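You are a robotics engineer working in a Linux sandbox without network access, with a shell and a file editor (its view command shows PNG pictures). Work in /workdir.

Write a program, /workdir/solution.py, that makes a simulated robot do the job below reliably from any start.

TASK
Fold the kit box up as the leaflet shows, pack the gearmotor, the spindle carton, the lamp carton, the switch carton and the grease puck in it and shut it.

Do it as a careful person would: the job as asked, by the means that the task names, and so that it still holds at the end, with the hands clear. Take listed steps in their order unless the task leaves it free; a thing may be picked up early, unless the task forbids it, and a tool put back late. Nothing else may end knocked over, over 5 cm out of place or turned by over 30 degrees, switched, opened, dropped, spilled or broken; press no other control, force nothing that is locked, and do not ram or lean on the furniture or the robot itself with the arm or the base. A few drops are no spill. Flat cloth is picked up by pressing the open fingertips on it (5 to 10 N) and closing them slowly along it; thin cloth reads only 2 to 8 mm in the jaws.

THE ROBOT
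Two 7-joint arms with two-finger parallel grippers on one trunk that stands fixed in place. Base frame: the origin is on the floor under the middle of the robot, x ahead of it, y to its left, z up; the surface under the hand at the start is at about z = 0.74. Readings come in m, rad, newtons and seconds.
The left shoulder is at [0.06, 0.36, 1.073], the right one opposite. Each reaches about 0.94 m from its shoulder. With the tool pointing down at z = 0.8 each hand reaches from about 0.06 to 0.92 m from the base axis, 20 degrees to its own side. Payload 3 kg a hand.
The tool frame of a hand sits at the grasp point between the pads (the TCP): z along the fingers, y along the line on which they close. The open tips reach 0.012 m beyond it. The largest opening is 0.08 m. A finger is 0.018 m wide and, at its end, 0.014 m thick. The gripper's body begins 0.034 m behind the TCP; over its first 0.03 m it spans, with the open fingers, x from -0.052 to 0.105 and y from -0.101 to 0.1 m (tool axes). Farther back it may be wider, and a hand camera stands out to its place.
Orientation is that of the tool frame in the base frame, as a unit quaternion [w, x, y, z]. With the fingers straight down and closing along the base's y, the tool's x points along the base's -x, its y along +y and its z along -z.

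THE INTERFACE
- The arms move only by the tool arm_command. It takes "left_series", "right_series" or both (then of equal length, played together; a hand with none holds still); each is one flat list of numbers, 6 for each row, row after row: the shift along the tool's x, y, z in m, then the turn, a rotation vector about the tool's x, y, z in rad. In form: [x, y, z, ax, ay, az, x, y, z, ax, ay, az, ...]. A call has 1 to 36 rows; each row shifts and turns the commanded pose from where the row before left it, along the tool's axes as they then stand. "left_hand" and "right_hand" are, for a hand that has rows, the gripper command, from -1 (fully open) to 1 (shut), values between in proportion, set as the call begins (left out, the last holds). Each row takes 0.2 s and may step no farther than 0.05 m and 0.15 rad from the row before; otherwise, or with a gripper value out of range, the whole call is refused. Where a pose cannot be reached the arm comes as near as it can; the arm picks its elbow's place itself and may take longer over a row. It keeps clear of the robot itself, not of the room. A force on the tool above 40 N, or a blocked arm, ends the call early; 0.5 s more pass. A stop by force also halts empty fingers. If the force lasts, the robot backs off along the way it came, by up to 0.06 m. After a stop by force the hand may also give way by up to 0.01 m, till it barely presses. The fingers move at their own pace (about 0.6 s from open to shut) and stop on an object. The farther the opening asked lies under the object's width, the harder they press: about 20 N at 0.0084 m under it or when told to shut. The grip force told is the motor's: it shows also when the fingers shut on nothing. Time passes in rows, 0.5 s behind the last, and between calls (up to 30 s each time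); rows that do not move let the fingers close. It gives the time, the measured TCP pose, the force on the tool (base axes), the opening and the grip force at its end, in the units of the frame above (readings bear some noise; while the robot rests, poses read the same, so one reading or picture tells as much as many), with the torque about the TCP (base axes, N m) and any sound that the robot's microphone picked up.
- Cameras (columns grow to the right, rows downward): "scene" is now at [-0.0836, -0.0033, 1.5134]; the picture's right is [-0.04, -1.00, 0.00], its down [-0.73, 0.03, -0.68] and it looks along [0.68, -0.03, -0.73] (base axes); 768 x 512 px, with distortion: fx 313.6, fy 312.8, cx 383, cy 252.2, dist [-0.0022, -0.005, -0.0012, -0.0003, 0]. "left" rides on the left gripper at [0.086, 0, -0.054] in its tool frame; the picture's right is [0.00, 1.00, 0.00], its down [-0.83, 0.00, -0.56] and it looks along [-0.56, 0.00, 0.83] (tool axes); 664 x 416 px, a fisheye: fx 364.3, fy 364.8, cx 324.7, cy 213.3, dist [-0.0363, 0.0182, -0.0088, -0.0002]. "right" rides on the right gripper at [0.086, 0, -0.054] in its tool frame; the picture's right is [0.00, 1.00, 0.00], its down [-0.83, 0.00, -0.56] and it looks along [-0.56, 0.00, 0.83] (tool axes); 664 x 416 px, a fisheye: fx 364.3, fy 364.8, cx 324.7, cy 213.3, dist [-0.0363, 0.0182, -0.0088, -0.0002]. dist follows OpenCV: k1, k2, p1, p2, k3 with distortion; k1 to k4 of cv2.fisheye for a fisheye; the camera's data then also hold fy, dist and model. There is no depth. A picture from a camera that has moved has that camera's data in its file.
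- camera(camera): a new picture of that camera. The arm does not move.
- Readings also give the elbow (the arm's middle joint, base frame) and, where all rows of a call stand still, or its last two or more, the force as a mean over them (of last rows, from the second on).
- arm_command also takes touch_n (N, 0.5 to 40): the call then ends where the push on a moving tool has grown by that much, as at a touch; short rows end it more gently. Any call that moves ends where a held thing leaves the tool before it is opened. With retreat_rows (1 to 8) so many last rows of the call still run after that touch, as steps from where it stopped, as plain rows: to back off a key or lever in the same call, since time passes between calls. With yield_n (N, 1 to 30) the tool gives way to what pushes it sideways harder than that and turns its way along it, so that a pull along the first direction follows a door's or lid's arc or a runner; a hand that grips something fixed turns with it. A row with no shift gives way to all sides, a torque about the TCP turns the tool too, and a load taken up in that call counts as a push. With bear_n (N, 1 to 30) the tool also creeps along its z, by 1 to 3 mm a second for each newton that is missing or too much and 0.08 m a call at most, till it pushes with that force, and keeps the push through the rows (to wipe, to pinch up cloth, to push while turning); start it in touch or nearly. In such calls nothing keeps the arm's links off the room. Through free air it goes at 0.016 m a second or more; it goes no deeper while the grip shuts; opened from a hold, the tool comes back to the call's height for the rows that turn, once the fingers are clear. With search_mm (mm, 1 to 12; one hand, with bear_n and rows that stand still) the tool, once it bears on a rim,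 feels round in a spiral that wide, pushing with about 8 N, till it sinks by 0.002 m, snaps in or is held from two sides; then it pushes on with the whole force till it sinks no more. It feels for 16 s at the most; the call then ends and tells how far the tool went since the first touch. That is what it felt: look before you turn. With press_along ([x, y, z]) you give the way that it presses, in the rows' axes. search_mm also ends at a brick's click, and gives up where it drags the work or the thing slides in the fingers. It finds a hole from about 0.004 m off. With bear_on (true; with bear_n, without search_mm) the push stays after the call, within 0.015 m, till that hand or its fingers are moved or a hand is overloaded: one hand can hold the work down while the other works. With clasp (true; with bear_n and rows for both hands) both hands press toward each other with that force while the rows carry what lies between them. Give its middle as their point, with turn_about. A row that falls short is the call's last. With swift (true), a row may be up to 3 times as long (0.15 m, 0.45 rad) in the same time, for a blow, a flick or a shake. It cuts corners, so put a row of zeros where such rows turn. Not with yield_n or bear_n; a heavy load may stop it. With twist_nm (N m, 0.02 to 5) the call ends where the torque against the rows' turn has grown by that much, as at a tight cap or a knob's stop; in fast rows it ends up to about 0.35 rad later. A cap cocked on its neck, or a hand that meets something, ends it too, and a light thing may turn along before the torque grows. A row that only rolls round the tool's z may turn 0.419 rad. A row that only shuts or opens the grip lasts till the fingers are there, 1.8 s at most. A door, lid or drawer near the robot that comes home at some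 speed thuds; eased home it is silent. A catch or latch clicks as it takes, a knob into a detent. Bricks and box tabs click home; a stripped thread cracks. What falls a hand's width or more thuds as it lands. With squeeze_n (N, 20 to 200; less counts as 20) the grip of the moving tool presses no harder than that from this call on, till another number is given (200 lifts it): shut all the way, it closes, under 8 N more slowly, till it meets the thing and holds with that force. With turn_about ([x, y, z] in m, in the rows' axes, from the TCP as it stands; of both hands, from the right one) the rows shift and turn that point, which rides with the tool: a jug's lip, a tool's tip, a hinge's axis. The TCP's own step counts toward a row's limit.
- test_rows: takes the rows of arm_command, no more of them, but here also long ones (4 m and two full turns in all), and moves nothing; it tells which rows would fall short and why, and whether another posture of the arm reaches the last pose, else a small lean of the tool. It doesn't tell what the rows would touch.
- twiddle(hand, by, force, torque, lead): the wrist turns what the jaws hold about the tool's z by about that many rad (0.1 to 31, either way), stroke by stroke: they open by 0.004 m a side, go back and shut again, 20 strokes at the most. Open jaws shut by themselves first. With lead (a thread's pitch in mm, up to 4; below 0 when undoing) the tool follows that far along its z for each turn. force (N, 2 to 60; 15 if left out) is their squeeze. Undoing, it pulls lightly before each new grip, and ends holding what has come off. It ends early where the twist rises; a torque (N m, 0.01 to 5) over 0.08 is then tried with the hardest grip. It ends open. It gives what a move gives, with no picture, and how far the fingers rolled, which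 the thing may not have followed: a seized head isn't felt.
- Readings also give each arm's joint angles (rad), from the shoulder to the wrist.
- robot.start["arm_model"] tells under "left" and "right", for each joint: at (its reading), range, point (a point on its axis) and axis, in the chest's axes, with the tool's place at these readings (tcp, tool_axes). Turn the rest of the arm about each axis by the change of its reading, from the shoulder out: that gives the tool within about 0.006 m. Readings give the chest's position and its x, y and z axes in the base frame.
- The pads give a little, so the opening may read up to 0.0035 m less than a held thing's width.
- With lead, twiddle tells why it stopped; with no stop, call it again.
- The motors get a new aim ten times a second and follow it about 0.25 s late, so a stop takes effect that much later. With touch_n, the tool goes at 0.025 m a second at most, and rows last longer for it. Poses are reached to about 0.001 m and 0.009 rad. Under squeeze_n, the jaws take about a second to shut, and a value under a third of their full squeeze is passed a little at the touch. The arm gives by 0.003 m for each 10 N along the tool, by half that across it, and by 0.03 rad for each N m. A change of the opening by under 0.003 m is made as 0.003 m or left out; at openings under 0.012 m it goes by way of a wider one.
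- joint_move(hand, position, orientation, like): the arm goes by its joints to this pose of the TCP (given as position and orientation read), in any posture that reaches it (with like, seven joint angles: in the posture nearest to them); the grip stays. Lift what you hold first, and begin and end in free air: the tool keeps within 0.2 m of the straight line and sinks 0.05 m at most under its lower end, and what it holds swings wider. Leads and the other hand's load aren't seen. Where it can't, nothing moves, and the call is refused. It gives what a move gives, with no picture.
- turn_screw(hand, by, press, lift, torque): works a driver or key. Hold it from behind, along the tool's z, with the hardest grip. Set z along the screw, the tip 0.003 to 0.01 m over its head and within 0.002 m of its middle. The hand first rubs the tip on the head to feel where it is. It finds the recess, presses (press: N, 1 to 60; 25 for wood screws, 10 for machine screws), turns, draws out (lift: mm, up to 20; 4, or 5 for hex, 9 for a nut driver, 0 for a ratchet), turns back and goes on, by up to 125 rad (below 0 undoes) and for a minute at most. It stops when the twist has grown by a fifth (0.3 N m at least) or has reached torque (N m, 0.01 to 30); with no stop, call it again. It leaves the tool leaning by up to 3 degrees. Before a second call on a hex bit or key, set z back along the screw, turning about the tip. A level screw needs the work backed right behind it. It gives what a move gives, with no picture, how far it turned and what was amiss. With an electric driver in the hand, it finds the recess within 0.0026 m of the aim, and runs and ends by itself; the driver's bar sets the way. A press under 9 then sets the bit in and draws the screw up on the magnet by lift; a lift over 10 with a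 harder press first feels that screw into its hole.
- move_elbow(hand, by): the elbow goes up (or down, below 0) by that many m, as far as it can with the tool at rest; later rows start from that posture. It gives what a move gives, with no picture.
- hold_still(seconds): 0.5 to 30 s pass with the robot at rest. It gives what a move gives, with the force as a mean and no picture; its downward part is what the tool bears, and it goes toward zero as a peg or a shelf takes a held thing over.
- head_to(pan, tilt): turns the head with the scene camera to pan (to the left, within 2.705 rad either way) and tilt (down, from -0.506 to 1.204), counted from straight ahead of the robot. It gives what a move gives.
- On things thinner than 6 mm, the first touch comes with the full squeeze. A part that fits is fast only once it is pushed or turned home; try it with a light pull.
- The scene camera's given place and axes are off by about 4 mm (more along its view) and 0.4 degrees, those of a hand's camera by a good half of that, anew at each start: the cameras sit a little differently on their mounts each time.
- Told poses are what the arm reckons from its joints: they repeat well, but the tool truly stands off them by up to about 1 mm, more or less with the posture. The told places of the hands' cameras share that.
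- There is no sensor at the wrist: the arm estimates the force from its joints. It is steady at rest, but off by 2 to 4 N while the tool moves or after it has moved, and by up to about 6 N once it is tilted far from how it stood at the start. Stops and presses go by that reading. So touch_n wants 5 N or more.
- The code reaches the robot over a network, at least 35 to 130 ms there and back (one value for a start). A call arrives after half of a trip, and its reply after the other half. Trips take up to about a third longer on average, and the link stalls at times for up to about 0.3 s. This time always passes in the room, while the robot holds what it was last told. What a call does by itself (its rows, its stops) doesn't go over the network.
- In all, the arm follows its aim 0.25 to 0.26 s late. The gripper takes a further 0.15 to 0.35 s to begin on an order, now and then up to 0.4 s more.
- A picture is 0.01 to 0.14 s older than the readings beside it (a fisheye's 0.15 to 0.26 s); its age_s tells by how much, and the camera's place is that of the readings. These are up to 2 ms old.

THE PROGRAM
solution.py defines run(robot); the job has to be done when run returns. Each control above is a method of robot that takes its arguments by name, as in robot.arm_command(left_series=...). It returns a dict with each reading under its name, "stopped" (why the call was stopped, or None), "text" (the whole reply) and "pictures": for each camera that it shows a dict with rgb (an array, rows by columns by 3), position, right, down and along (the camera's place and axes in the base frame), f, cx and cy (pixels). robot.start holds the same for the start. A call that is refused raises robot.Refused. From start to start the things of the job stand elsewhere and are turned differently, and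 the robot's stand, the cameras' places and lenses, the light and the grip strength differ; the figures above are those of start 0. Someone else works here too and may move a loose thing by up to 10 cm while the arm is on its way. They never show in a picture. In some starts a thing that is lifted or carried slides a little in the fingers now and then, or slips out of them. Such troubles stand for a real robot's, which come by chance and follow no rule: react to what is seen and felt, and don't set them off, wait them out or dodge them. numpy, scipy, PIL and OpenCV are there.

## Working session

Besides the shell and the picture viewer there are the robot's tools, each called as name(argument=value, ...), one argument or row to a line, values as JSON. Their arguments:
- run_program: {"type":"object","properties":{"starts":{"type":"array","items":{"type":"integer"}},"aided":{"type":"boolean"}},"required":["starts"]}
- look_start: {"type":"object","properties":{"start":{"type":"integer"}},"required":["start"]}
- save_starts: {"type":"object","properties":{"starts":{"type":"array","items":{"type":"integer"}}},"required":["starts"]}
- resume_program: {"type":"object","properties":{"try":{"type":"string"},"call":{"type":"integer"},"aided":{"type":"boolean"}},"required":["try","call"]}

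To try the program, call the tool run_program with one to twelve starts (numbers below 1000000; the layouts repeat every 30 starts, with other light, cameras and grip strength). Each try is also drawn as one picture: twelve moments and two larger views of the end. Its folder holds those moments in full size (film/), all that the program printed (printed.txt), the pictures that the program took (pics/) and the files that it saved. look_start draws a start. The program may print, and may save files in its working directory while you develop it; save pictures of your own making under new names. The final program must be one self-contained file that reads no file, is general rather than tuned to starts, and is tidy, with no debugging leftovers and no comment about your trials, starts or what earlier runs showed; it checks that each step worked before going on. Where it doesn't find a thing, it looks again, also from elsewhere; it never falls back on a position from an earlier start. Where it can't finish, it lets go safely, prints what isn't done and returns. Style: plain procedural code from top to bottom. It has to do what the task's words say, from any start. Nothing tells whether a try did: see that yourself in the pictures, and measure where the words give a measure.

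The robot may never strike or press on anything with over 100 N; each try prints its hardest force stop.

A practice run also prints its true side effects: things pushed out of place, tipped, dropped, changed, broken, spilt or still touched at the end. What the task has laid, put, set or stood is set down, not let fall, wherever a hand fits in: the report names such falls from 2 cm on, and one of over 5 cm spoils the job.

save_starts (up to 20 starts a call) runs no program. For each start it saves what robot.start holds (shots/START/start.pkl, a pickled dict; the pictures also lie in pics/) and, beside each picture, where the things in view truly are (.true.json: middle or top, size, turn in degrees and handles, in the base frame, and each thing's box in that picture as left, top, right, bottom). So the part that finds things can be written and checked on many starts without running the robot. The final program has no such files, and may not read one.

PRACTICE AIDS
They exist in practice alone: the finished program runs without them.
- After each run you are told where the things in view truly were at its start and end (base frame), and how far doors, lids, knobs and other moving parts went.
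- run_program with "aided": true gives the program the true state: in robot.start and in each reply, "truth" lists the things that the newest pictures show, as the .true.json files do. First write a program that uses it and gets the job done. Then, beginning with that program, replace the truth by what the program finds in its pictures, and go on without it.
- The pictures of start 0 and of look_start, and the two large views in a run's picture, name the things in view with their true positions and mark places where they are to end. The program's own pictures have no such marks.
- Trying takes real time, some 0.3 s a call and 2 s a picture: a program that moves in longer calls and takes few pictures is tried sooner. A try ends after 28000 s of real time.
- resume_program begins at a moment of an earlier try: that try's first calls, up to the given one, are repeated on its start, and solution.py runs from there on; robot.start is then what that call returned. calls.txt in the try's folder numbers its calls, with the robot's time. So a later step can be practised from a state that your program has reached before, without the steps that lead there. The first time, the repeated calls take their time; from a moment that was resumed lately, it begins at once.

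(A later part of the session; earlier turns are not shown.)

run_program(
  starts=[2178,2208,2211,2218,2225,2232,2239,2246,2253,2260,2267,2274],
)

```text
start 2178: the program ran to its end; ended at 788 s after 375 calls; force stops 4, the hardest at 44 N; side effects: none; picture: runs/086_start2178/film.png
truly, at the start (base frame, m): kit box middle [0.641, -0.073, 0.741], turned 12.0 degrees; gearmotor middle [0.655, 0.422, 0.756], turned -25.0 degrees; kit box inside top [0.641, -0.071, 0.743], turned 12.0 degrees; spindle carton middle [0.581, -0.416, 0.757], turned -36.0 degrees; lamp carton middle [0.936, -0.289, 0.756], turned -90.0 degrees; switch carton middle [0.839, -0.357, 0.751], turned 134.0 degrees; grease puck middle [0.8, 0.425, 0.755], turned 74.0 degrees; kit box left lid wing middle [0.482, 0.149, 0.741], turned to 0.0 degrees (shut 90.0, open 0.0); kit box lid middle [0.591, 0.168, 0.741], turned to 0.0 degrees (shut 90.0, open 0.0); kit box lid flap middle [0.568, 0.282, 0.741], turned to 0.0 degrees (shut 90.0, open 0.0); kit box left back ear middle [0.498, 0.025, 0.741], turned to 0.0 degrees (shut 90.0, open 0.0); kit box back wall middle [0.616, 0.05, 0.741], turned to -0.0 degrees (shut 90.0, open 0.0); kit box left front ear middle [0.549, -0.222, 0.741], turned to -0.0 degrees (shut 90.0, open 0.0); kit box right lid wing middle [0.699, 0.194, 0.741], turned to 0.0 degrees (shut 90.0, open 0.0); kit box wall top middle [0.673, -0.223, 0.741], turned to -0.0 degrees (shut 90.0, open 0.0); kit box front wall middle [0.667, -0.196, 0.741], turned to -0.0 degrees (shut 90.0, open 0.0)
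truly, at the end (base frame, m): kit box wall top middle [0.593, -0.209, 0.79], turned to 90.2 degrees (shut 90.0, open 0.0); kit box front wall middle [0.593, -0.212, 0.766], turned to 89.4 degrees (shut 90.0, open 0.0); kit box inner wall middle [0.593, -0.205, 0.766], turned to 89.0 degrees (shut 90.0, open 0.0); kit box lid flap middle [0.593, -0.201, 0.766], turned to 86.2 degrees (shut 90.0, open 0.0); kit box left side middle [0.495, -0.112, 0.766], turned to 89.6 degrees (shut 90.0, open 0.0)
truly, parts that move: kit box left lid wing turns from 90 (shut) to 0 (open) degrees: 0 at the start, -0.2 to 168.9 on the way, 94.4 at the end; kit box lid turns from 90 (shut) to 0 (open) degrees: 0 at the start, -1.2 to 93.5 on the way, 93.5 at the end; kit box lid flap turns from 90 (shut) to 0 (open) degrees: 0 at the start, 0 to 122.2 on the way, 86.2 at the end; kit box left back ear turns from 90 (shut) to 0 (open) degrees: 0 at the start, -28.2 to 171.5 on the way, 89.4 at the end; kit box back wall turns from 90 (shut) to 0 (open) degrees: -0 at the start, -0.2 to 90.5 on the way, 87.5 at the end; kit box left front ear turns from 90 (shut) to 0 (open) degrees: -0 at the start, -28.2 to 169 on the way, 89.6 at the end; kit box right lid wing turns from 90 (shut) to 0 (open) degrees: 0 at the start, 0 to 172 on the way, 96.9 at the end; kit box wall top turns from 90 (shut) to 0 (open) degrees: -0 at the start, -0.1 to 97.2 on the way, 90.2 at the end
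The box is folded, packed and shut.

start 2208: the program ran to its end; ended at 804 s after 390 calls; force stops 3, the hardest at 44 N; side effects: none; picture: runs/086_start2208/film.png
truly, at the start (base frame, m): kit box middle [0.641, -0.073, 0.741], turned 12.0 degrees; gearmotor middle [0.655, 0.422, 0.756], turned -25.0 degrees; kit box inside top [0.641, -0.071, 0.743], turned 12.0 degrees; spindle carton middle [0.581, -0.416, 0.757], turned -36.0 degrees; lamp carton middle [0.936, -0.289, 0.756], turned -90.0 degrees; switch carton middle [0.839, -0.357, 0.751], turned 134.0 degrees; grease puck middle [0.8, 0.425, 0.755], turned 74.0 degrees; kit box left lid wing middle [0.482, 0.149, 0.741], turned to 0.0 degrees (shut 90.0, open 0.0); kit box lid middle [0.591, 0.168, 0.741], turned to 0.0 degrees (shut 90.0, open 0.0); kit box lid flap middle [0.568, 0.282, 0.741], turned to 0.0 degrees (shut 90.0, open 0.0); kit box left back ear middle [0.498, 0.025, 0.741], turned to 0.0 degrees (shut 90.0, open 0.0); kit box back wall middle [0.616, 0.05, 0.741], turned to -0.0 degrees (shut 90.0, open 0.0); kit box right lid wing middle [0.699, 0.194, 0.741], turned to 0.0 degrees (shut 90.0, open 0.0); kit box inner wall middle [0.678, -0.249, 0.741], turned to 0.0 degrees (shut 90.0, open 0.0); kit box left front ear middle [0.549, -0.222, 0.741], turned to -0.0 degrees (shut 90.0, open 0.0); kit box wall top middle [0.673, -0.223, 0.741], turned to -0.0 degrees (shut 90.0, open 0.0)
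truly, at the end (base frame, m): kit box wall top middle [0.589, -0.212, 0.79], turned to 90.3 degrees (shut 90.0, open 0.0); kit box front wall middle [0.589, -0.215, 0.766], turned to 89.4 degrees (shut 90.0, open 0.0); kit box inner wall middle [0.589, -0.208, 0.766], turned to 88.8 degrees (shut 90.0, open 0.0); kit box left side middle [0.492, -0.114, 0.766], turned to 89.5 degrees (shut 90.0, open 0.0); kit box left lid wing middle [0.498, -0.11, 0.768], turned to 95.6 degrees (shut 90.0, open 0.0)
truly, parts that move: kit box left lid wing turns from 90 (shut) to 0 (open) degrees: 0 at the start, -0.4 to 170.7 on the way, 95.6 at the end; kit box lid turns from 90 (shut) to 0 (open) degrees: 0 at the start, -0.1 to 93.8 on the way, 93.8 at the end; kit box lid flap turns from 90 (shut) to 0 (open) degrees: 0 at the start, 0 to 122.8 on the way, 85.9 at the end; kit box left back ear turns from 90 (shut) to 0 (open) degrees: 0 at the start, -27.9 to 172 on the way, 89.4 at the end; kit box back wall turns from 90 (shut) to 0 (open) degrees: -0 at the start, -0.2 to 90.5 on the way, 87.5 at the end; kit box right lid wing turns from 90 (shut) to 0 (open) degrees: 0 at the start, 0 to 172 on the way, 96.9 at the end; kit box inner wall turns from 90 (shut) to 0 (open) degrees: 0 at the start, 0 to 109.4 on the way, 88.8 at the end; kit box left front ear turns from 90 (shut) to 0 (open) degrees: -0 at the start, -27.9 to 172 on the way, 89.6 at the end
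The box is folded, packed and shut.

start 2211: the program ran to its end; ended at 813 s after 400 calls; force stops 4, the hardest at 40 N; side effects: none; picture: runs/086_start2211/film.png
truly, at the start (base frame, m): kit box middle [0.58, 0.054, 0.741], turned -22.0 degrees; gearmotor middle [0.463, 0.318, 0.756], turned -94.0 degrees; kit box inside top [0.58, 0.055, 0.743], turned -22.0 degrees; spindle carton middle [0.493, -0.187, 0.757], turned -93.0 degrees; lamp carton middle [0.517, -0.283, 0.756], turned -141.0 degrees; switch carton middle [0.611, -0.326, 0.751], turned 143.0 degrees; grease puck middle [0.531, 0.453, 0.755], turned -6.0 degrees; kit box inner wall middle [0.512, -0.113, 0.741], turned to 0.0 degrees (shut 90.0, open 0.0); kit box right front ear middle [0.643, -0.11, 0.741], turned to -0.0 degrees (shut 90.0, open 0.0); kit box wall top middle [0.522, -0.088, 0.741], turned to 0.0 degrees (shut 90.0, open 0.0); kit box front wall middle [0.532, -0.063, 0.741], turned to -0.0 degrees (shut 90.0, open 0.0); kit box left lid wing middle [0.571, 0.327, 0.741], turned to 0.0 degrees (shut 90.0, open 0.0); kit box left back ear middle [0.515, 0.215, 0.741], turned to 0.0 degrees (shut 90.0, open 0.0); kit box left front ear middle [0.42, -0.019, 0.741], turned to -0.0 degrees (shut 90.0, open 0.0); kit box right side middle [0.691, 0.008, 0.741], turned to 0.0 degrees (shut 90.0, open 0.0); kit box lid middle [0.672, 0.282, 0.741], turned to 0.0 degrees (shut 90.0, open 0.0)
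truly, at the end (base frame, m): kit box wall top middle [0.596, -0.21, 0.79], turned to 89.8 degrees (shut 90.0, open 0.0); kit box front wall middle [0.596, -0.213, 0.766], turned to 89.4 degrees (shut 90.0, open 0.0); kit box inner wall middle [0.596, -0.206, 0.766], turned to 89.3 degrees (shut 90.0, open 0.0)
truly, parts that move: kit box inner wall turns from 90 (shut) to 0 (open) degrees: 0 at the start, 0 to 109.6 on the way, 89.3 at the end; kit box right front ear turns from 90 (shut) to 0 (open) degrees: -0 at the start, -30.4 to 169 on the way, 89.6 at the end; kit box wall top turns from 90 (shut) to 0 (open) degrees: 0 at the start, -0.1 to 97.2 on the way, 89.8 at the end; kit box front wall turns from 90 (shut) to 0 (open) degrees: -0 at the start, -0 to 90.5 on the way, 89.4 at the end; kit box left lid wing turns from 90 (shut) to 0 (open) degrees: 0 at the start, 0 to 168.6 on the way, 94.7 at the end; kit box left back ear turns from 90 (shut) to 0 (open) degrees: 0 at the start, -18.6 to 171.6 on the way, 89.4 at the end; kit box left front ear turns from 90 (shut) to 0 (open) degrees: -0 at the start, -18.7 to 170.8 on the way, 89.6 at the end; kit box right side turns from 90 (shut) to 0 (open) degrees: 0 at the start, 0 to 147.5 on the way, 89.3 at the end
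The box is folded, packed and shut.

start 2218: the program ran to its end; ended at 920 s after 454 calls; force stops 6, the hardest at 43 N; side effects: none; picture: runs/086_start2218/film.png
truly, at the start (base frame, m): kit box middle [0.58, 0.03, 0.741], turned 24.0 degrees; gearmotor middle [0.631, 0.572, 0.756], turned 158.0 degrees; kit box inside top [0.579, 0.032, 0.743], turned 24.0 degrees; spindle carton middle [0.601, -0.291, 0.757], turned -104.0 degrees; lamp carton middle [0.734, -0.274, 0.756], turned 124.0 degrees; switch carton middle [0.497, -0.436, 0.751], turned -33.0 degrees; grease puck middle [0.824, 0.378, 0.755], turned 159.0 degrees; kit box left front ear middle [0.522, -0.135, 0.741], turned to -0.0 degrees (shut 90.0, open 0.0); kit box right lid wing middle [0.58, 0.303, 0.741], turned to 0.0 degrees (shut 90.0, open 0.0); kit box right back ear middle [0.639, 0.194, 0.741], turned to 0.0 degrees (shut 90.0, open 0.0); kit box inner wall middle [0.653, -0.134, 0.741], turned to 0.0 degrees (shut 90.0, open 0.0); kit box wall top middle [0.642, -0.11, 0.741], turned to -0.0 degrees (shut 90.0, open 0.0); kit box lid middle [0.48, 0.255, 0.741], turned to 0.0 degrees (shut 90.0, open 0.0); kit box back wall middle [0.529, 0.145, 0.741], turned to -0.0 degrees (shut 90.0, open 0.0); kit box front wall middle [0.631, -0.085, 0.741], turned to -0.0 degrees (shut 90.0, open 0.0); kit box left side middle [0.47, -0.019, 0.741], turned to 0.0 degrees (shut 90.0, open 0.0)
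truly, at the end (base frame, m): kit box middle [0.543, -0.111, 0.741], turned -1.0 degrees; kit box wall top middle [0.542, -0.209, 0.79], turned to 89.9 degrees (shut 90.0, open 0.0); kit box front wall middle [0.542, -0.213, 0.766], turned to 89.4 degrees (shut 90.0, open 0.0); kit box inner wall middle [0.542, -0.205, 0.766], turned to 89.2 degrees (shut 90.0, open 0.0); kit box lid flap middle [0.543, -0.201, 0.767], turned to 86.3 degrees (shut 90.0, open 0.0); kit box lid middle [0.543, -0.104, 0.788], turned to 93.4 degrees (shut 90.0, open 0.0); kit box left side middle [0.447, -0.11, 0.766], turned to 89.7 degrees (shut 90.0, open 0.0); kit box left lid wing middle [0.453, -0.106, 0.769], turned to 95.4 degrees (shut 90.0, open 0.0)
truly, parts that move: kit box left front ear turns from 90 (shut) to 0 (open) degrees: -0 at the start, -20.9 to 169.6 on the way, 89.6 at the end; kit box right lid wing turns from 90 (shut) to 0 (open) degrees: 0 at the start, 0 to 172 on the way, 97.4 at the end; kit box right back ear turns from 90 (shut) to 0 (open) degrees: 0 at the start, -31 to 168.2 on the way, 89.4 at the end; kit box inner wall turns from 90 (shut) to 0 (open) degrees: 0 at the start, 0 to 109.5 on the way, 89.2 at the end; kit box wall top turns from 90 (shut) to 0 (open) degrees: -0 at the start, -0.1 to 97.4 on the way, 89.9 at the end; kit box lid turns from 90 (shut) to 0 (open) degrees: 0 at the start, 0 to 93.4 on the way, 93.4 at the end; kit box back wall turns from 90 (shut) to 0 (open) degrees: -0 at the start, -0.1 to 90.5 on the way, 87.5 at the end; kit box front wall turns from 90 (shut) to 0 (open) degrees: -0 at the start, -0 to 90.1 on the way, 89.4 at the end
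The box is folded, packed and shut.

start 2225: the program ran to its end; ended at 722 s after 358 calls; force stops 3, the hardest at 42 N; side effects: none; picture: runs/086_start2225/film.png
truly, at the start (base frame, m): kit box middle [0.682, -0.032, 0.741], turned 16.0 degrees; gearmotor middle [0.684, 0.517, 0.756], turned -162.0 degrees; kit box inside top [0.682, -0.03, 0.743], turned 16.0 degrees; spindle carton middle [0.633, -0.418, 0.757], turned 41.0 degrees; lamp carton middle [0.892, -0.376, 0.756], turned 3.0 degrees; switch carton middle [0.881, -0.207, 0.751], turned 156.0 degrees; grease puck middle [0.808, 0.323, 0.755], turned -97.0 degrees; kit box left front ear middle [0.6, -0.187, 0.741], turned to -0.0 degrees (shut 90.0, open 0.0); kit box left lid wing middle [0.508, 0.179, 0.741], turned to 0.0 degrees (shut 90.0, open 0.0); kit box lid middle [0.616, 0.206, 0.741], turned to 0.0 degrees (shut 90.0, open 0.0); kit box inner wall middle [0.73, -0.205, 0.741], turned to 0.0 degrees (shut 90.0, open 0.0); kit box wall top middle [0.723, -0.179, 0.741], turned to 0.0 degrees (shut 90.0, open 0.0); kit box front wall middle [0.716, -0.153, 0.741], turned to -0.0 degrees (shut 90.0, open 0.0); kit box left side middle [0.566, -0.064, 0.741], turned to 0.0 degrees (shut 90.0, open 0.0); kit box lid flap middle [0.585, 0.317, 0.741], turned to 0.0 degrees (shut 90.0, open 0.0); kit box left back ear middle [0.532, 0.057, 0.741], turned to 0.0 degrees (shut 90.0, open 0.0)
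truly, at the end (base frame, m): kit box wall top middle [0.587, -0.209, 0.79], turned to 90.5 degrees (shut 90.0, open 0.0); kit box front wall middle [0.587, -0.212, 0.766], turned to 89.4 degrees (shut 90.0, open 0.0); kit box inner wall middle [0.587, -0.205, 0.766], turned to 88.7 degrees (shut 90.0, open 0.0); kit box lid flap middle [0.587, -0.2, 0.766], turned to 86.0 degrees (shut 90.0, open 0.0); kit box left side middle [0.49, -0.11, 0.766], turned to 89.7 degrees (shut 90.0, open 0.0)
truly, parts that move: kit box left front ear turns from 90 (shut) to 0 (open) degrees: -0 at the start, -27.9 to 172 on the way, 89.6 at the end; kit box left lid wing turns from 90 (shut) to 0 (open) degrees: 0 at the start, -0.5 to 172 on the way, 96.7 at the end; kit box lid turns from 90 (shut) to 0 (open) degrees: 0 at the start, -0.2 to 93.7 on the way, 93.7 at the end; kit box inner wall turns from 90 (shut) to 0 (open) degrees: 0 at the start, 0 to 109.7 on the way, 88.7 at the end; kit box wall top turns from 90 (shut) to 0 (open) degrees: 0 at the start, -0.1 to 97.4 on the way, 90.5 at the end; kit box front wall turns from 90 (shut) to 0 (open) degrees: -0 at the start, -0 to 90.1 on the way, 89.4 at the end; kit box left side turns from 90 (shut) to 0 (open) degrees: 0 at the start, -3.1 to 146.7 on the way, 89.7 at the end; kit box lid flap turns from 90 (shut) to 0 (open) degrees: 0 at the start, 0 to 121.1 on the way, 86 at the end
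The box is folded, packed and shut.

start 2232: the program ran to its end; ended at 850 s after 411 calls; force stops 4, the hardest at 41 N; side effects: none; picture: runs/086_start2232/film.png
truly, at the start (base frame, m): kit box middle [0.676, 0.009, 0.741], turned -1.0 degrees; gearmotor middle [0.598, 0.456, 0.756], turned -113.0 degrees; kit box inside top [0.676, 0.011, 0.743], turned -1.0 degrees; spindle carton middle [0.894, -0.302, 0.757], turned -16.0 degrees; lamp carton middle [0.626, -0.419, 0.756], turned -158.0 degrees; switch carton middle [0.529, -0.249, 0.751], turned 161.0 degrees; grease puck middle [0.724, 0.458, 0.755], turned -149.0 degrees; kit box left lid wing middle [0.57, 0.26, 0.741], turned to 0.0 degrees (shut 90.0, open 0.0); kit box inner wall middle [0.673, -0.171, 0.741], turned to 0.0 degrees (shut 90.0, open 0.0); kit box left front ear middle [0.553, -0.116, 0.741], turned to -0.0 degrees (shut 90.0, open 0.0); kit box wall top middle [0.673, -0.144, 0.741], turned to -0.0 degrees (shut 90.0, open 0.0); kit box front wall middle [0.674, -0.117, 0.741], turned to -0.0 degrees (shut 90.0, open 0.0); kit box left back ear middle [0.558, 0.136, 0.741], turned to 0.0 degrees (shut 90.0, open 0.0); kit box lid middle [0.68, 0.255, 0.741], turned to 0.0 degrees (shut 90.0, open 0.0); kit box lid flap middle [0.683, 0.371, 0.741], turned to 0.0 degrees (shut 90.0, open 0.0); kit box back wall middle [0.678, 0.135, 0.741], turned to -0.0 degrees (shut 90.0, open 0.0)
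truly, at the end (base frame, m): kit box wall top middle [0.598, -0.209, 0.79], turned to 90.0 degrees (shut 90.0, open 0.0); kit box front wall middle [0.598, -0.213, 0.766], turned to 89.4 degrees (shut 90.0, open 0.0); kit box inner wall middle [0.598, -0.206, 0.766], turned to 89.1 degrees (shut 90.0, open 0.0); kit box lid flap middle [0.597, -0.201, 0.766], turned to 86.1 degrees (shut 90.0, open 0.0); kit box left side middle [0.5, -0.112, 0.766], turned to 89.5 degrees (shut 90.0, open 0.0)
truly, parts that move: kit box left lid wing turns from 90 (shut) to 0 (open) degrees: 0 at the start, 0 to 170.2 on the way, 95 at the end; kit box inner wall turns from 90 (shut) to 0 (open) degrees: 0 at the start, 0 to 108.9 on the way, 89.1 at the end; kit box left front ear turns from 90 (shut) to 0 (open) degrees: -0 at the start, -32.1 to 172 on the way, 89.6 at the end; kit box wall top turns from 90 (shut) to 0 (open) degrees: -0 at the start, -0.1 to 97.5 on the way, 90 at the end; kit box front wall turns from 90 (shut) to 0 (open) degrees: -0 at the start, -0 to 90.6 on the way, 89.4 at the end; kit box left back ear turns from 90 (shut) to 0 (open) degrees: 0 at the start, -32 to 172 on the way, 89.4 at the end; kit box lid turns from 90 (shut) to 0 (open) degrees: 0 at the start, -0.1 to 93.6 on the way, 93.6 at the end; kit box lid flap turns from 90 (shut) to 0 (open) degrees: 0 at the start, 0 to 121.2 on the way, 86.1 at the end
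The box is folded, packed and shut.

start 2239: the program ran to its end; ended at 846 s after 420 calls; force stops 2, the hardest at 42 N; side effects: none; picture: runs/086_start2239/film.png
truly, at the start (base frame, m): kit box middle [0.557, -0.003, 0.741], turned -24.0 degrees; gearmotor middle [0.457, 0.377, 0.756], turned -105.0 degrees; kit box inside top [0.558, -0.001, 0.743], turned -24.0 degrees; spindle carton middle [0.45, -0.373, 0.757], turned -55.0 degrees; lamp carton middle [0.627, -0.324, 0.756], turned 37.0 degrees; switch carton middle [0.453, -0.256, 0.751], turned -155.0 degrees; grease puck middle [0.739, 0.405, 0.755], turned 137.0 degrees; kit box left back ear middle [0.497, 0.16, 0.741], turned to 0.0 degrees (shut 90.0, open 0.0); kit box back wall middle [0.608, 0.112, 0.741], turned to -0.0 degrees (shut 90.0, open 0.0); kit box left lid wing middle [0.556, 0.27, 0.741], turned to 0.0 degrees (shut 90.0, open 0.0); kit box lid middle [0.656, 0.223, 0.741], turned to 0.0 degrees (shut 90.0, open 0.0); kit box left side middle [0.447, 0.045, 0.741], turned to 0.0 degrees (shut 90.0, open 0.0); kit box right front ear middle [0.617, -0.168, 0.741], turned to -0.0 degrees (shut 90.0, open 0.0); kit box right back ear middle [0.718, 0.064, 0.741], turned to 0.0 degrees (shut 90.0, open 0.0); kit box right lid wing middle [0.759, 0.182, 0.741], turned to 0.0 degrees (shut 90.0, open 0.0); kit box lid flap middle [0.702, 0.329, 0.741], turned to 0.0 degrees (shut 90.0, open 0.0)
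truly, at the end (base frame, m): kit box middle [0.567, -0.112, 0.741], turned 0.0 degrees; kit box wall top middle [0.567, -0.211, 0.79], turned to 90.5 degrees (shut 90.0, open 0.0); kit box front wall middle [0.567, -0.214, 0.766], turned to 89.4 degrees (shut 90.0, open 0.0); kit box inner wall middle [0.567, -0.207, 0.766], turned to 88.7 degrees (shut 90.0, open 0.0); kit box lid flap middle [0.567, -0.203, 0.767], turned to 86.3 degrees (shut 90.0, open 0.0); kit box left side middle [0.47, -0.112, 0.766], turned to 89.8 degrees (shut 90.0, open 0.0); kit box left lid wing middle [0.477, -0.108, 0.769], turned to 96.6 degrees (shut 90.0, open 0.0)
truly, parts that move: kit box left back ear turns from 90 (shut) to 0 (open) degrees: 0 at the start, -27.9 to 172 on the way, 89.4 at the end; kit box back wall turns from 90 (shut) to 0 (open) degrees: -0 at the start, -0.4 to 90.5 on the way, 87.5 at the end; kit box left lid wing turns from 90 (shut) to 0 (open) degrees: 0 at the start, 0 to 172 on the way, 96.6 at the end; kit box lid turns from 90 (shut) to 0 (open) degrees: 0 at the start, 0 to 93.4 on the way, 93.4 at the end; kit box left side turns from 90 (shut) to 0 (open) degrees: 0 at the start, 0 to 146.6 on the way, 89.8 at the end; kit box right front ear turns from 90 (shut) to 0 (open) degrees: -0 at the start, -34 to 164.6 on the way, 89.6 at the end; kit box right back ear turns from 90 (shut) to 0 (open) degrees: 0 at the start, -34 to 169.6 on the way, 89.4 at the end; kit box right lid wing turns from 90 (shut) to 0 (open) degrees: 0 at the start, 0 to 172 on the way, 97.1 at the end
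The box is folded, packed and shut.

start 2246: the program ran to its end; ended at 820 s after 401 calls; force stops 4, the hardest at 41 N; side effects: none; picture: runs/086_start2246/film.png
truly, at the start (base frame, m): kit box middle [0.505, -0.073, 0.741], turned 11.0 degrees; gearmotor middle [0.406, 0.353, 0.756], turned -148.0 degrees; kit box inside top [0.505, -0.071, 0.743], turned 11.0 degrees; spindle carton middle [0.352, -0.31, 0.757], turned -11.0 degrees; lamp carton middle [0.451, -0.342, 0.756], turned -112.0 degrees; switch carton middle [0.393, -0.444, 0.751], turned -110.0 degrees; grease puck middle [0.32, 0.389, 0.755], turned -149.0 degrees; kit box right lid wing middle [0.566, 0.194, 0.741], turned to 0.0 degrees (shut 90.0, open 0.0); kit box right back ear middle [0.599, 0.074, 0.741], turned to 0.0 degrees (shut 90.0, open 0.0); kit box back wall middle [0.481, 0.051, 0.741], turned to -0.0 degrees (shut 90.0, open 0.0); kit box lid middle [0.457, 0.169, 0.741], turned to 0.0 degrees (shut 90.0, open 0.0); kit box left lid wing middle [0.348, 0.151, 0.741], turned to 0.0 degrees (shut 90.0, open 0.0); kit box lid flap middle [0.435, 0.283, 0.741], turned to 0.0 degrees (shut 90.0, open 0.0); kit box right side middle [0.623, -0.049, 0.741], turned to 0.0 degrees (shut 90.0, open 0.0); kit box left back ear middle [0.363, 0.027, 0.741], turned to 0.0 degrees (shut 90.0, open 0.0); kit box inner wall middle [0.54, -0.249, 0.741], turned to 0.0 degrees (shut 90.0, open 0.0)
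truly, at the end (base frame, m): kit box middle [0.504, -0.11, 0.741], turned 0.0 degrees; kit box wall top middle [0.504, -0.208, 0.79], turned to 90.2 degrees (shut 90.0, open 0.0); kit box front wall middle [0.504, -0.211, 0.766], turned to 89.4 degrees (shut 90.0, open 0.0); kit box inner wall middle [0.504, -0.204, 0.766], turned to 88.9 degrees (shut 90.0, open 0.0); kit box lid flap middle [0.504, -0.2, 0.767], turned to 86.4 degrees (shut 90.0, open 0.0); kit box lid middle [0.504, -0.102, 0.788], turned to 93.2 degrees (shut 90.0, open 0.0)
truly, parts that move: kit box right lid wing turns from 90 (shut) to 0 (open) degrees: 0 at the start, 0 to 172 on the way, 97 at the end; kit box right back ear turns from 90 (shut) to 0 (open) degrees: 0 at the start, -33.8 to 168.5 on the way, 89.4 at the end; kit box back wall turns from 90 (shut) to 0 (open) degrees: -0 at the start, -0.3 to 90.5 on the way, 87.5 at the end; kit box lid turns from 90 (shut) to 0 (open) degrees: 0 at the start, 0 to 93.2 on the way, 93.2 at the end; kit box left lid wing turns from 90 (shut) to 0 (open) degrees: 0 at the start, 0 to 169.6 on the way, 95.2 at the end; kit box lid flap turns from 90 (shut) to 0 (open) degrees: 0 at the start, 0 to 123.1 on the way, 86.4 at the end; kit box right side turns from 90 (shut) to 0 (open) degrees: 0 at the start, 0 to 148.3 on the way, 89.3 at the end; kit box left back ear turns from 90 (shut) to 0 (open) degrees: 0 at the start, -27.9 to 172 on the way, 89.4 at the end
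The box is folded, packed and shut.

start 2253: the program ran to its end; ended at 827 s after 408 calls; force stops 1, the hardest at 40 N; side effects: none; picture: runs/086_start2253/film.png
truly, at the start (base frame, m): kit box middle [0.565, -0.038, 0.741], turned -26.0 degrees; gearmotor middle [0.663, 0.382, 0.756], turned 64.0 degrees; kit box inside top [0.565, -0.037, 0.743], turned -26.0 degrees; spindle carton middle [0.631, -0.359, 0.757], turned -130.0 degrees; lamp carton middle [0.622, -0.486, 0.756], turned -170.0 degrees; switch carton middle [0.49, -0.403, 0.751], turned -97.0 degrees; grease puck middle [0.545, 0.388, 0.755], turned -75.0 degrees; kit box inner wall middle [0.486, -0.2, 0.741], turned to 0.0 degrees (shut 90.0, open 0.0); kit box left back ear middle [0.511, 0.127, 0.741], turned to 0.0 degrees (shut 90.0, open 0.0); kit box wall top middle [0.498, -0.176, 0.741], turned to 0.0 degrees (shut 90.0, open 0.0); kit box right front ear middle [0.618, -0.205, 0.741], turned to -0.0 degrees (shut 90.0, open 0.0); kit box front wall middle [0.51, -0.151, 0.741], turned to -0.0 degrees (shut 90.0, open 0.0); kit box left side middle [0.456, 0.014, 0.741], turned to 0.0 degrees (shut 90.0, open 0.0); kit box back wall middle [0.62, 0.075, 0.741], turned to -0.0 degrees (shut 90.0, open 0.0); kit box left lid wing middle [0.574, 0.235, 0.741], turned to 0.0 degrees (shut 90.0, open 0.0); kit box lid middle [0.672, 0.184, 0.741], turned to 0.0 degrees (shut 90.0, open 0.0)
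truly, at the end (base frame, m): kit box middle [0.566, -0.112, 0.741], turned 1.0 degrees; kit box wall top middle [0.567, -0.211, 0.79], turned to 89.9 degrees (shut 90.0, open 0.0); kit box front wall middle [0.567, -0.214, 0.766], turned to 89.4 degrees (shut 90.0, open 0.0); kit box inner wall middle [0.567, -0.207, 0.766], turned to 89.3 degrees (shut 90.0, open 0.0); kit box lid flap middle [0.567, -0.203, 0.767], turned to 86.3 degrees (shut 90.0, open 0.0); kit box left side middle [0.469, -0.114, 0.766], turned to 89.4 degrees (shut 90.0, open 0.0); kit box left lid wing middle [0.475, -0.109, 0.769], turned to 94.7 degrees (shut 90.0, open 0.0)
truly, parts that move: kit box inner wall turns from 90 (shut) to 0 (open) degrees: 0 at the start, 0 to 109 on the way, 89.3 at the end; kit box left back ear turns from 90 (shut) to 0 (open) degrees: 0 at the start, -24.9 to 172 on the way, 89.4 at the end; kit box wall top turns from 90 (shut) to 0 (open) degrees: 0 at the start, -0.1 to 97.3 on the way, 89.9 at the end; kit box right front ear turns from 90 (shut) to 0 (open) degrees: -0 at the start, -30.3 to 166.7 on the way, 89.6 at the end; kit box front wall turns from 90 (shut) to 0 (open) degrees: -0 at the start, -0 to 90.3 on the way, 89.4 at the end; kit box left side turns from 90 (shut) to 0 (open) degrees: 0 at the start, 0 to 145.2 on the way, 89.4 at the end; kit box back wall turns from 90 (shut) to 0 (open) degrees: -0 at the start, -0.2 to 90.6 on the way, 87.5 at the end; kit box left lid wing turns from 90 (shut) to 0 (open) degrees: 0 at the start, 0 to 169.1 on the way, 94.7 at the end
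The box is folded, packed and shut.

start 2260: the program ran to its end; ended at 780 s after 391 calls; force stops 2, the hardest at 40 N; side effects: none; picture: runs/086_start2260/film.png
truly, at the start (base frame, m): kit box middle [0.565, -0.005, 0.741], turned 42.0 degrees; gearmotor middle [0.667, 0.472, 0.756], turned 174.0 degrees; kit box inside top [0.564, -0.004, 0.743], turned 42.0 degrees; spindle carton middle [0.484, -0.301, 0.757], turned -146.0 degrees; lamp carton middle [0.56, -0.418, 0.756], turned -168.0 degrees; switch carton middle [0.733, -0.444, 0.751], turned 91.0 degrees; grease puck middle [0.685, 0.284, 0.755], turned -35.0 degrees; kit box back wall middle [0.481, 0.088, 0.741], turned to -0.0 degrees (shut 90.0, open 0.0); kit box right back ear middle [0.571, 0.168, 0.741], turned to 0.0 degrees (shut 90.0, open 0.0); kit box left front ear middle [0.561, -0.181, 0.741], turned to 0.0 degrees (shut 90.0, open 0.0); kit box right side middle [0.655, 0.076, 0.741], turned to -0.0 degrees (shut 90.0, open 0.0); kit box lid middle [0.4, 0.177, 0.741], turned to -0.0 degrees (shut 90.0, open 0.0); kit box right lid wing middle [0.48, 0.254, 0.741], turned to 0.0 degrees (shut 90.0, open 0.0); kit box left back ear middle [0.392, 0.007, 0.741], turned to 0.0 degrees (shut 90.0, open 0.0); kit box left lid wing middle [0.316, 0.105, 0.741], turned to 0.0 degrees (shut 90.0, open 0.0); kit box left side middle [0.476, -0.086, 0.741], turned to 0.0 degrees (shut 90.0, open 0.0)
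truly, at the end (base frame, m): kit box middle [0.566, -0.113, 0.741], turned 1.0 degrees; kit box wall top middle [0.567, -0.211, 0.79], turned to 89.7 degrees (shut 90.0, open 0.0); kit box front wall middle [0.567, -0.215, 0.766], turned to 89.4 degrees (shut 90.0, open 0.0); kit box inner wall middle [0.567, -0.208, 0.766], turned to 89.4 degrees (shut 90.0, open 0.0); kit box lid flap middle [0.567, -0.203, 0.767], turned to 86.3 degrees (shut 90.0, open 0.0); kit box left side middle [0.47, -0.114, 0.766], turned to 89.9 degrees (shut 90.0, open 0.0); kit box left lid wing middle [0.476, -0.11, 0.769], turned to 94.0 degrees (shut 90.0, open 0.0)
truly, parts that move: kit box back wall turns from 90 (shut) to 0 (open) degrees: -0 at the start, -0.2 to 90.5 on the way, 87.5 at the end; kit box right back ear turns from 90 (shut) to 0 (open) degrees: 0 at the start, -28.9 to 169.4 on the way, 89.5 at the end; kit box left front ear turns from 90 (shut) to 0 (open) degrees: 0 at the start, -23.2 to 170.1 on the way, 89.6 at the end; kit box right side turns from 90 (shut) to 0 (open) degrees: -0 at the start, -0 to 147.1 on the way, 89.3 at the end; kit box lid turns from 90 (shut) to 0 (open) degrees: -0 at the start, -0.1 to 93.4 on the way, 93.4 at the end; kit box right lid wing turns from 90 (shut) to 0 (open) degrees: 0 at the start, 0 to 172 on the way, 97 at the end; kit box left back ear turns from 90 (shut) to 0 (open) degrees: 0 at the start, -23.2 to 172 on the way, 89.4 at the end; kit box left lid wing turns from 90 (shut) to 0 (open) degrees: 0 at the start, 0 to 168 on the way, 94 at the end
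The box is folded, packed and shut.

start 2267: the program ran to its end; ended at 775 s after 385 calls; force stops 0; side effects: none; picture: runs/086_start2267/film.png
truly, at the start (base frame, m): kit box middle [0.735, -0.054, 0.741], turned 2.0 degrees; gearmotor middle [0.568, 0.33, 0.756], turned 177.0 degrees; kit box inside top [0.735, -0.052, 0.743], turned 2.0 degrees; spindle carton middle [0.547, -0.19, 0.757], turned -165.0 degrees; lamp carton middle [0.637, -0.341, 0.756], turned 68.0 degrees; switch carton middle [0.789, -0.361, 0.751], turned 143.0 degrees; grease puck middle [0.537, 0.155, 0.755], turned -150.0 degrees; kit box left front ear middle [0.62, -0.186, 0.741], turned to -0.0 degrees (shut 90.0, open 0.0); kit box left lid wing middle [0.614, 0.191, 0.741], turned to 0.0 degrees (shut 90.0, open 0.0); kit box left back ear middle [0.61, 0.066, 0.741], turned to 0.0 degrees (shut 90.0, open 0.0); kit box left side middle [0.615, -0.059, 0.741], turned to 0.0 degrees (shut 90.0, open 0.0); kit box lid middle [0.725, 0.192, 0.741], turned to 0.0 degrees (shut 90.0, open 0.0); kit box inner wall middle [0.742, -0.234, 0.741], turned to 0.0 degrees (shut 90.0, open 0.0); kit box back wall middle [0.73, 0.072, 0.741], turned to -0.0 degrees (shut 90.0, open 0.0); kit box wall top middle [0.741, -0.207, 0.741], turned to -0.0 degrees (shut 90.0, open 0.0); kit box lid flap middle [0.721, 0.308, 0.741], turned to 0.0 degrees (shut 90.0, open 0.0)
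truly, at the end (base frame, m): kit box wall top middle [0.585, -0.206, 0.79], turned to 89.2 degrees (shut 90.0, open 0.0); kit box front wall middle [0.585, -0.209, 0.766], turned to 89.4 degrees (shut 90.0, open 0.0); kit box inner wall middle [0.585, -0.202, 0.766], turned to 90.0 degrees (shut 90.0, open 0.0)
truly, parts that move: kit box left front ear turns from 90 (shut) to 0 (open) degrees: -0 at the start, -26.1 to 171.8 on the way, 89.6 at the end; kit box left lid wing turns from 90 (shut) to 0 (open) degrees: 0 at the start, -0.4 to 169.7 on the way, 94.7 at the end; kit box left back ear turns from 90 (shut) to 0 (open) degrees: 0 at the start, -26 to 171.6 on the way, 89.4 at the end; kit box left side turns from 90 (shut) to 0 (open) degrees: 0 at the start, -1.3 to 145.6 on the way, 89.6 at the end; kit box lid turns from 90 (shut) to 0 (open) degrees: 0 at the start, -1.2 to 93.5 on the way, 93.5 at the end; kit box inner wall turns from 90 (shut) to 0 (open) degrees: 0 at the start, 0 to 109.3 on the way, 90 at the end; kit box back wall turns from 90 (shut) to 0 (open) degrees: -0 at the start, -0.2 to 90.5 on the way, 87.5 at the end; kit box wall top turns from 90 (shut) to 0 (open) degrees: -0 at the start, -0.1 to 95.9 on the way, 89.2 at the end
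The box is folded, packed and shut.

start 2274: the program ran to its end; ended at 864 s after 434 calls; force stops 3, the hardest at 40 N; side effects: none; picture: runs/086_start2274/film.png
truly, at the start (base frame, m): kit box middle [0.528, -0.038, 0.741], turned 15.0 degrees; gearmotor middle [0.399, 0.391, 0.756], turned -67.0 degrees; kit box inside top [0.528, -0.036, 0.743], turned 15.0 degrees; spindle carton middle [0.581, -0.391, 0.757], turned 77.0 degrees; lamp carton middle [0.425, -0.29, 0.756], turned 136.0 degrees; switch carton middle [0.446, -0.423, 0.751], turned 41.0 degrees; grease puck middle [0.696, 0.256, 0.755], turned -133.0 degrees; kit box left front ear middle [0.444, -0.192, 0.741], turned to -0.0 degrees (shut 90.0, open 0.0); kit box inner wall middle [0.574, -0.212, 0.741], turned to 0.0 degrees (shut 90.0, open 0.0); kit box wall top middle [0.567, -0.186, 0.741], turned to 0.0 degrees (shut 90.0, open 0.0); kit box front wall middle [0.56, -0.159, 0.741], turned to -0.0 degrees (shut 90.0, open 0.0); kit box left side middle [0.411, -0.069, 0.741], turned to 0.0 degrees (shut 90.0, open 0.0); kit box lid middle [0.465, 0.2, 0.741], turned to 0.0 degrees (shut 90.0, open 0.0); kit box right lid wing middle [0.571, 0.232, 0.741], turned to 0.0 degrees (shut 90.0, open 0.0); kit box right front ear middle [0.677, -0.13, 0.741], turned to -0.0 degrees (shut 90.0, open 0.0); kit box back wall middle [0.496, 0.084, 0.741], turned to -0.0 degrees (shut 90.0, open 0.0)
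truly, at the end (base frame, m): kit box middle [0.566, -0.111, 0.741], turned 0.0 degrees; kit box wall top middle [0.567, -0.21, 0.79], turned to 89.2 degrees (shut 90.0, open 0.0); kit box front wall middle [0.567, -0.213, 0.766], turned to 89.4 degrees (shut 90.0, open 0.0); kit box inner wall middle [0.567, -0.206, 0.766], turned to 89.9 degrees (shut 90.0, open 0.0); kit box left side middle [0.469, -0.112, 0.766], turned to 89.6 degrees (shut 90.0, open 0.0); kit box left lid wing middle [0.476, -0.108, 0.769], turned to 96.6 degrees (shut 90.0, open 0.0)
truly, parts that move: kit box left front ear turns from 90 (shut) to 0 (open) degrees: -0 at the start, -27.9 to 172 on the way, 89.6 at the end; kit box inner wall turns from 90 (shut) to 0 (open) degrees: 0 at the start, 0 to 108 on the way, 89.9 at the end; kit box wall top turns from 90 (shut) to 0 (open) degrees: 0 at the start, -0.1 to 97.1 on the way, 89.2 at the end; kit box front wall turns from 90 (shut) to 0 (open) degrees: -0 at the start, -0.1 to 90.4 on the way, 89.4 at the end; kit box left side turns from 90 (shut) to 0 (open) degrees: 0 at the start, -0.1 to 146.6 on the way, 89.6 at the end; kit box lid turns from 90 (shut) to 0 (open) degrees: 0 at the start, -0.1 to 93.5 on the way, 93.5 at the end; kit box right lid wing turns from 90 (shut) to 0 (open) degrees: 0 at the start, 0 to 172 on the way, 97.2 at the end; kit box right front ear turns from 90 (shut) to 0 (open) degrees: -0 at the start, -44.7 to 167.3 on the way, 89.6 at the end
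The lamp carton slipped out of the fingers.
The box is folded, packed and shut.
```

```bash
cd /workdir && cat ends.py && python3 ends.py 086 && python3 -c "
from PIL import Image; print(Image.open('v/a.png').size)"
```

```text
"""packed box before shutting + end view, per run: ends.py RUNPREFIX"""
import sys,glob,json,numpy as np,cv2
from PIL import Image
tiles=[]
for r in sorted(glob.glob(f'runs/{sys.argv[1]}_*')):
    S=sorted(glob.glob(r+'/pics/*_scene.png'),key=lambda f:int(f.split('/')[-1].split('_')[0]))
    a=np.array(Image.open(S[-2]).convert('RGB'))[170:310,280:500]; a=cv2.resize(a,None,fx=1.6,fy=1.6,interpolation=cv2.INTER_CUBIC)
    b=np.array(Image.open(S[-1]).convert('RGB'))[130:330,110:660]; b=cv2.resize(b,(int(b.shape[1]*a.shape[0]/b.shape[0]),a.shape[0]),interpolation=cv2.INTER_CUBIC)
    t=np.ascontiguousarray(np.hstack([a,b])); cv2.putText(t,r.split('start')[-1],(4,16),0,0.55,(255,0,0),2); tiles.append(t)
if len(tiles)%2: tiles.append(0*tiles[0])
Image.fromarray(np.vstack([np.hstack(tiles[i:i+2]) for i in range(0,len(tiles),2)])).save('v/a.png')
(1936, 1344)
```

View /workdir/v/a.png

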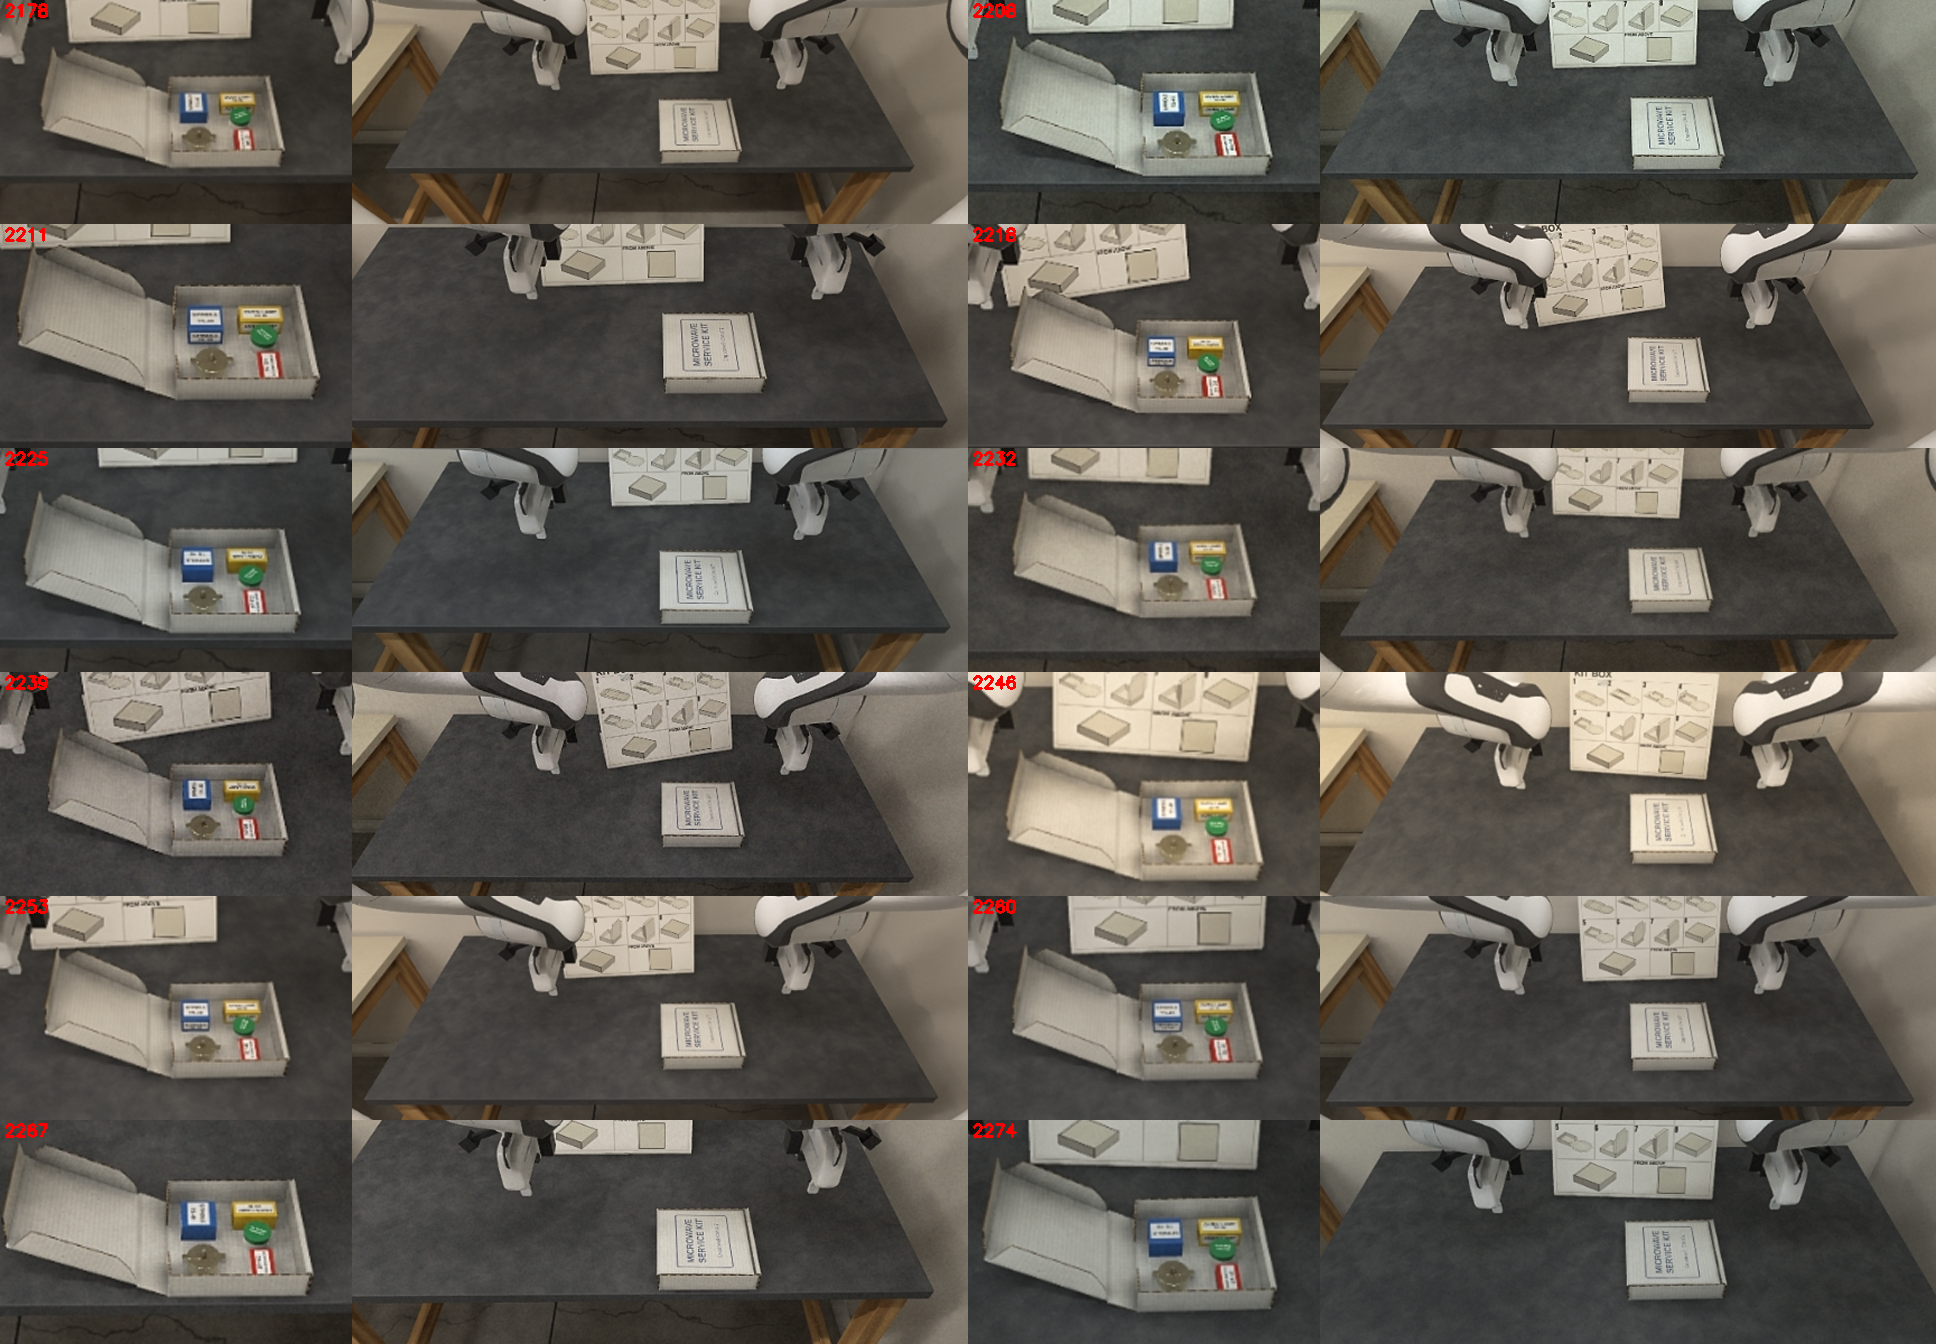

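```bash
cd /workdir && md5sum solution.py final_086.py && grep -nE "open\(|pickle|truth|Proxy|log\(f|Image" solution.py | head; grep -nE "left the tool|thud" runs/086_start2274/calls.txt | cut -c1-250 | head; grep -l "slipped" runs/086_*/printed.txt
```

```text
ebb7d0e46c58d50241c4a26a26feca80  solution.py
ebb7d0e46c58d50241c4a26a26feca80  final_086.py
runs/086_start2274/printed.txt
```

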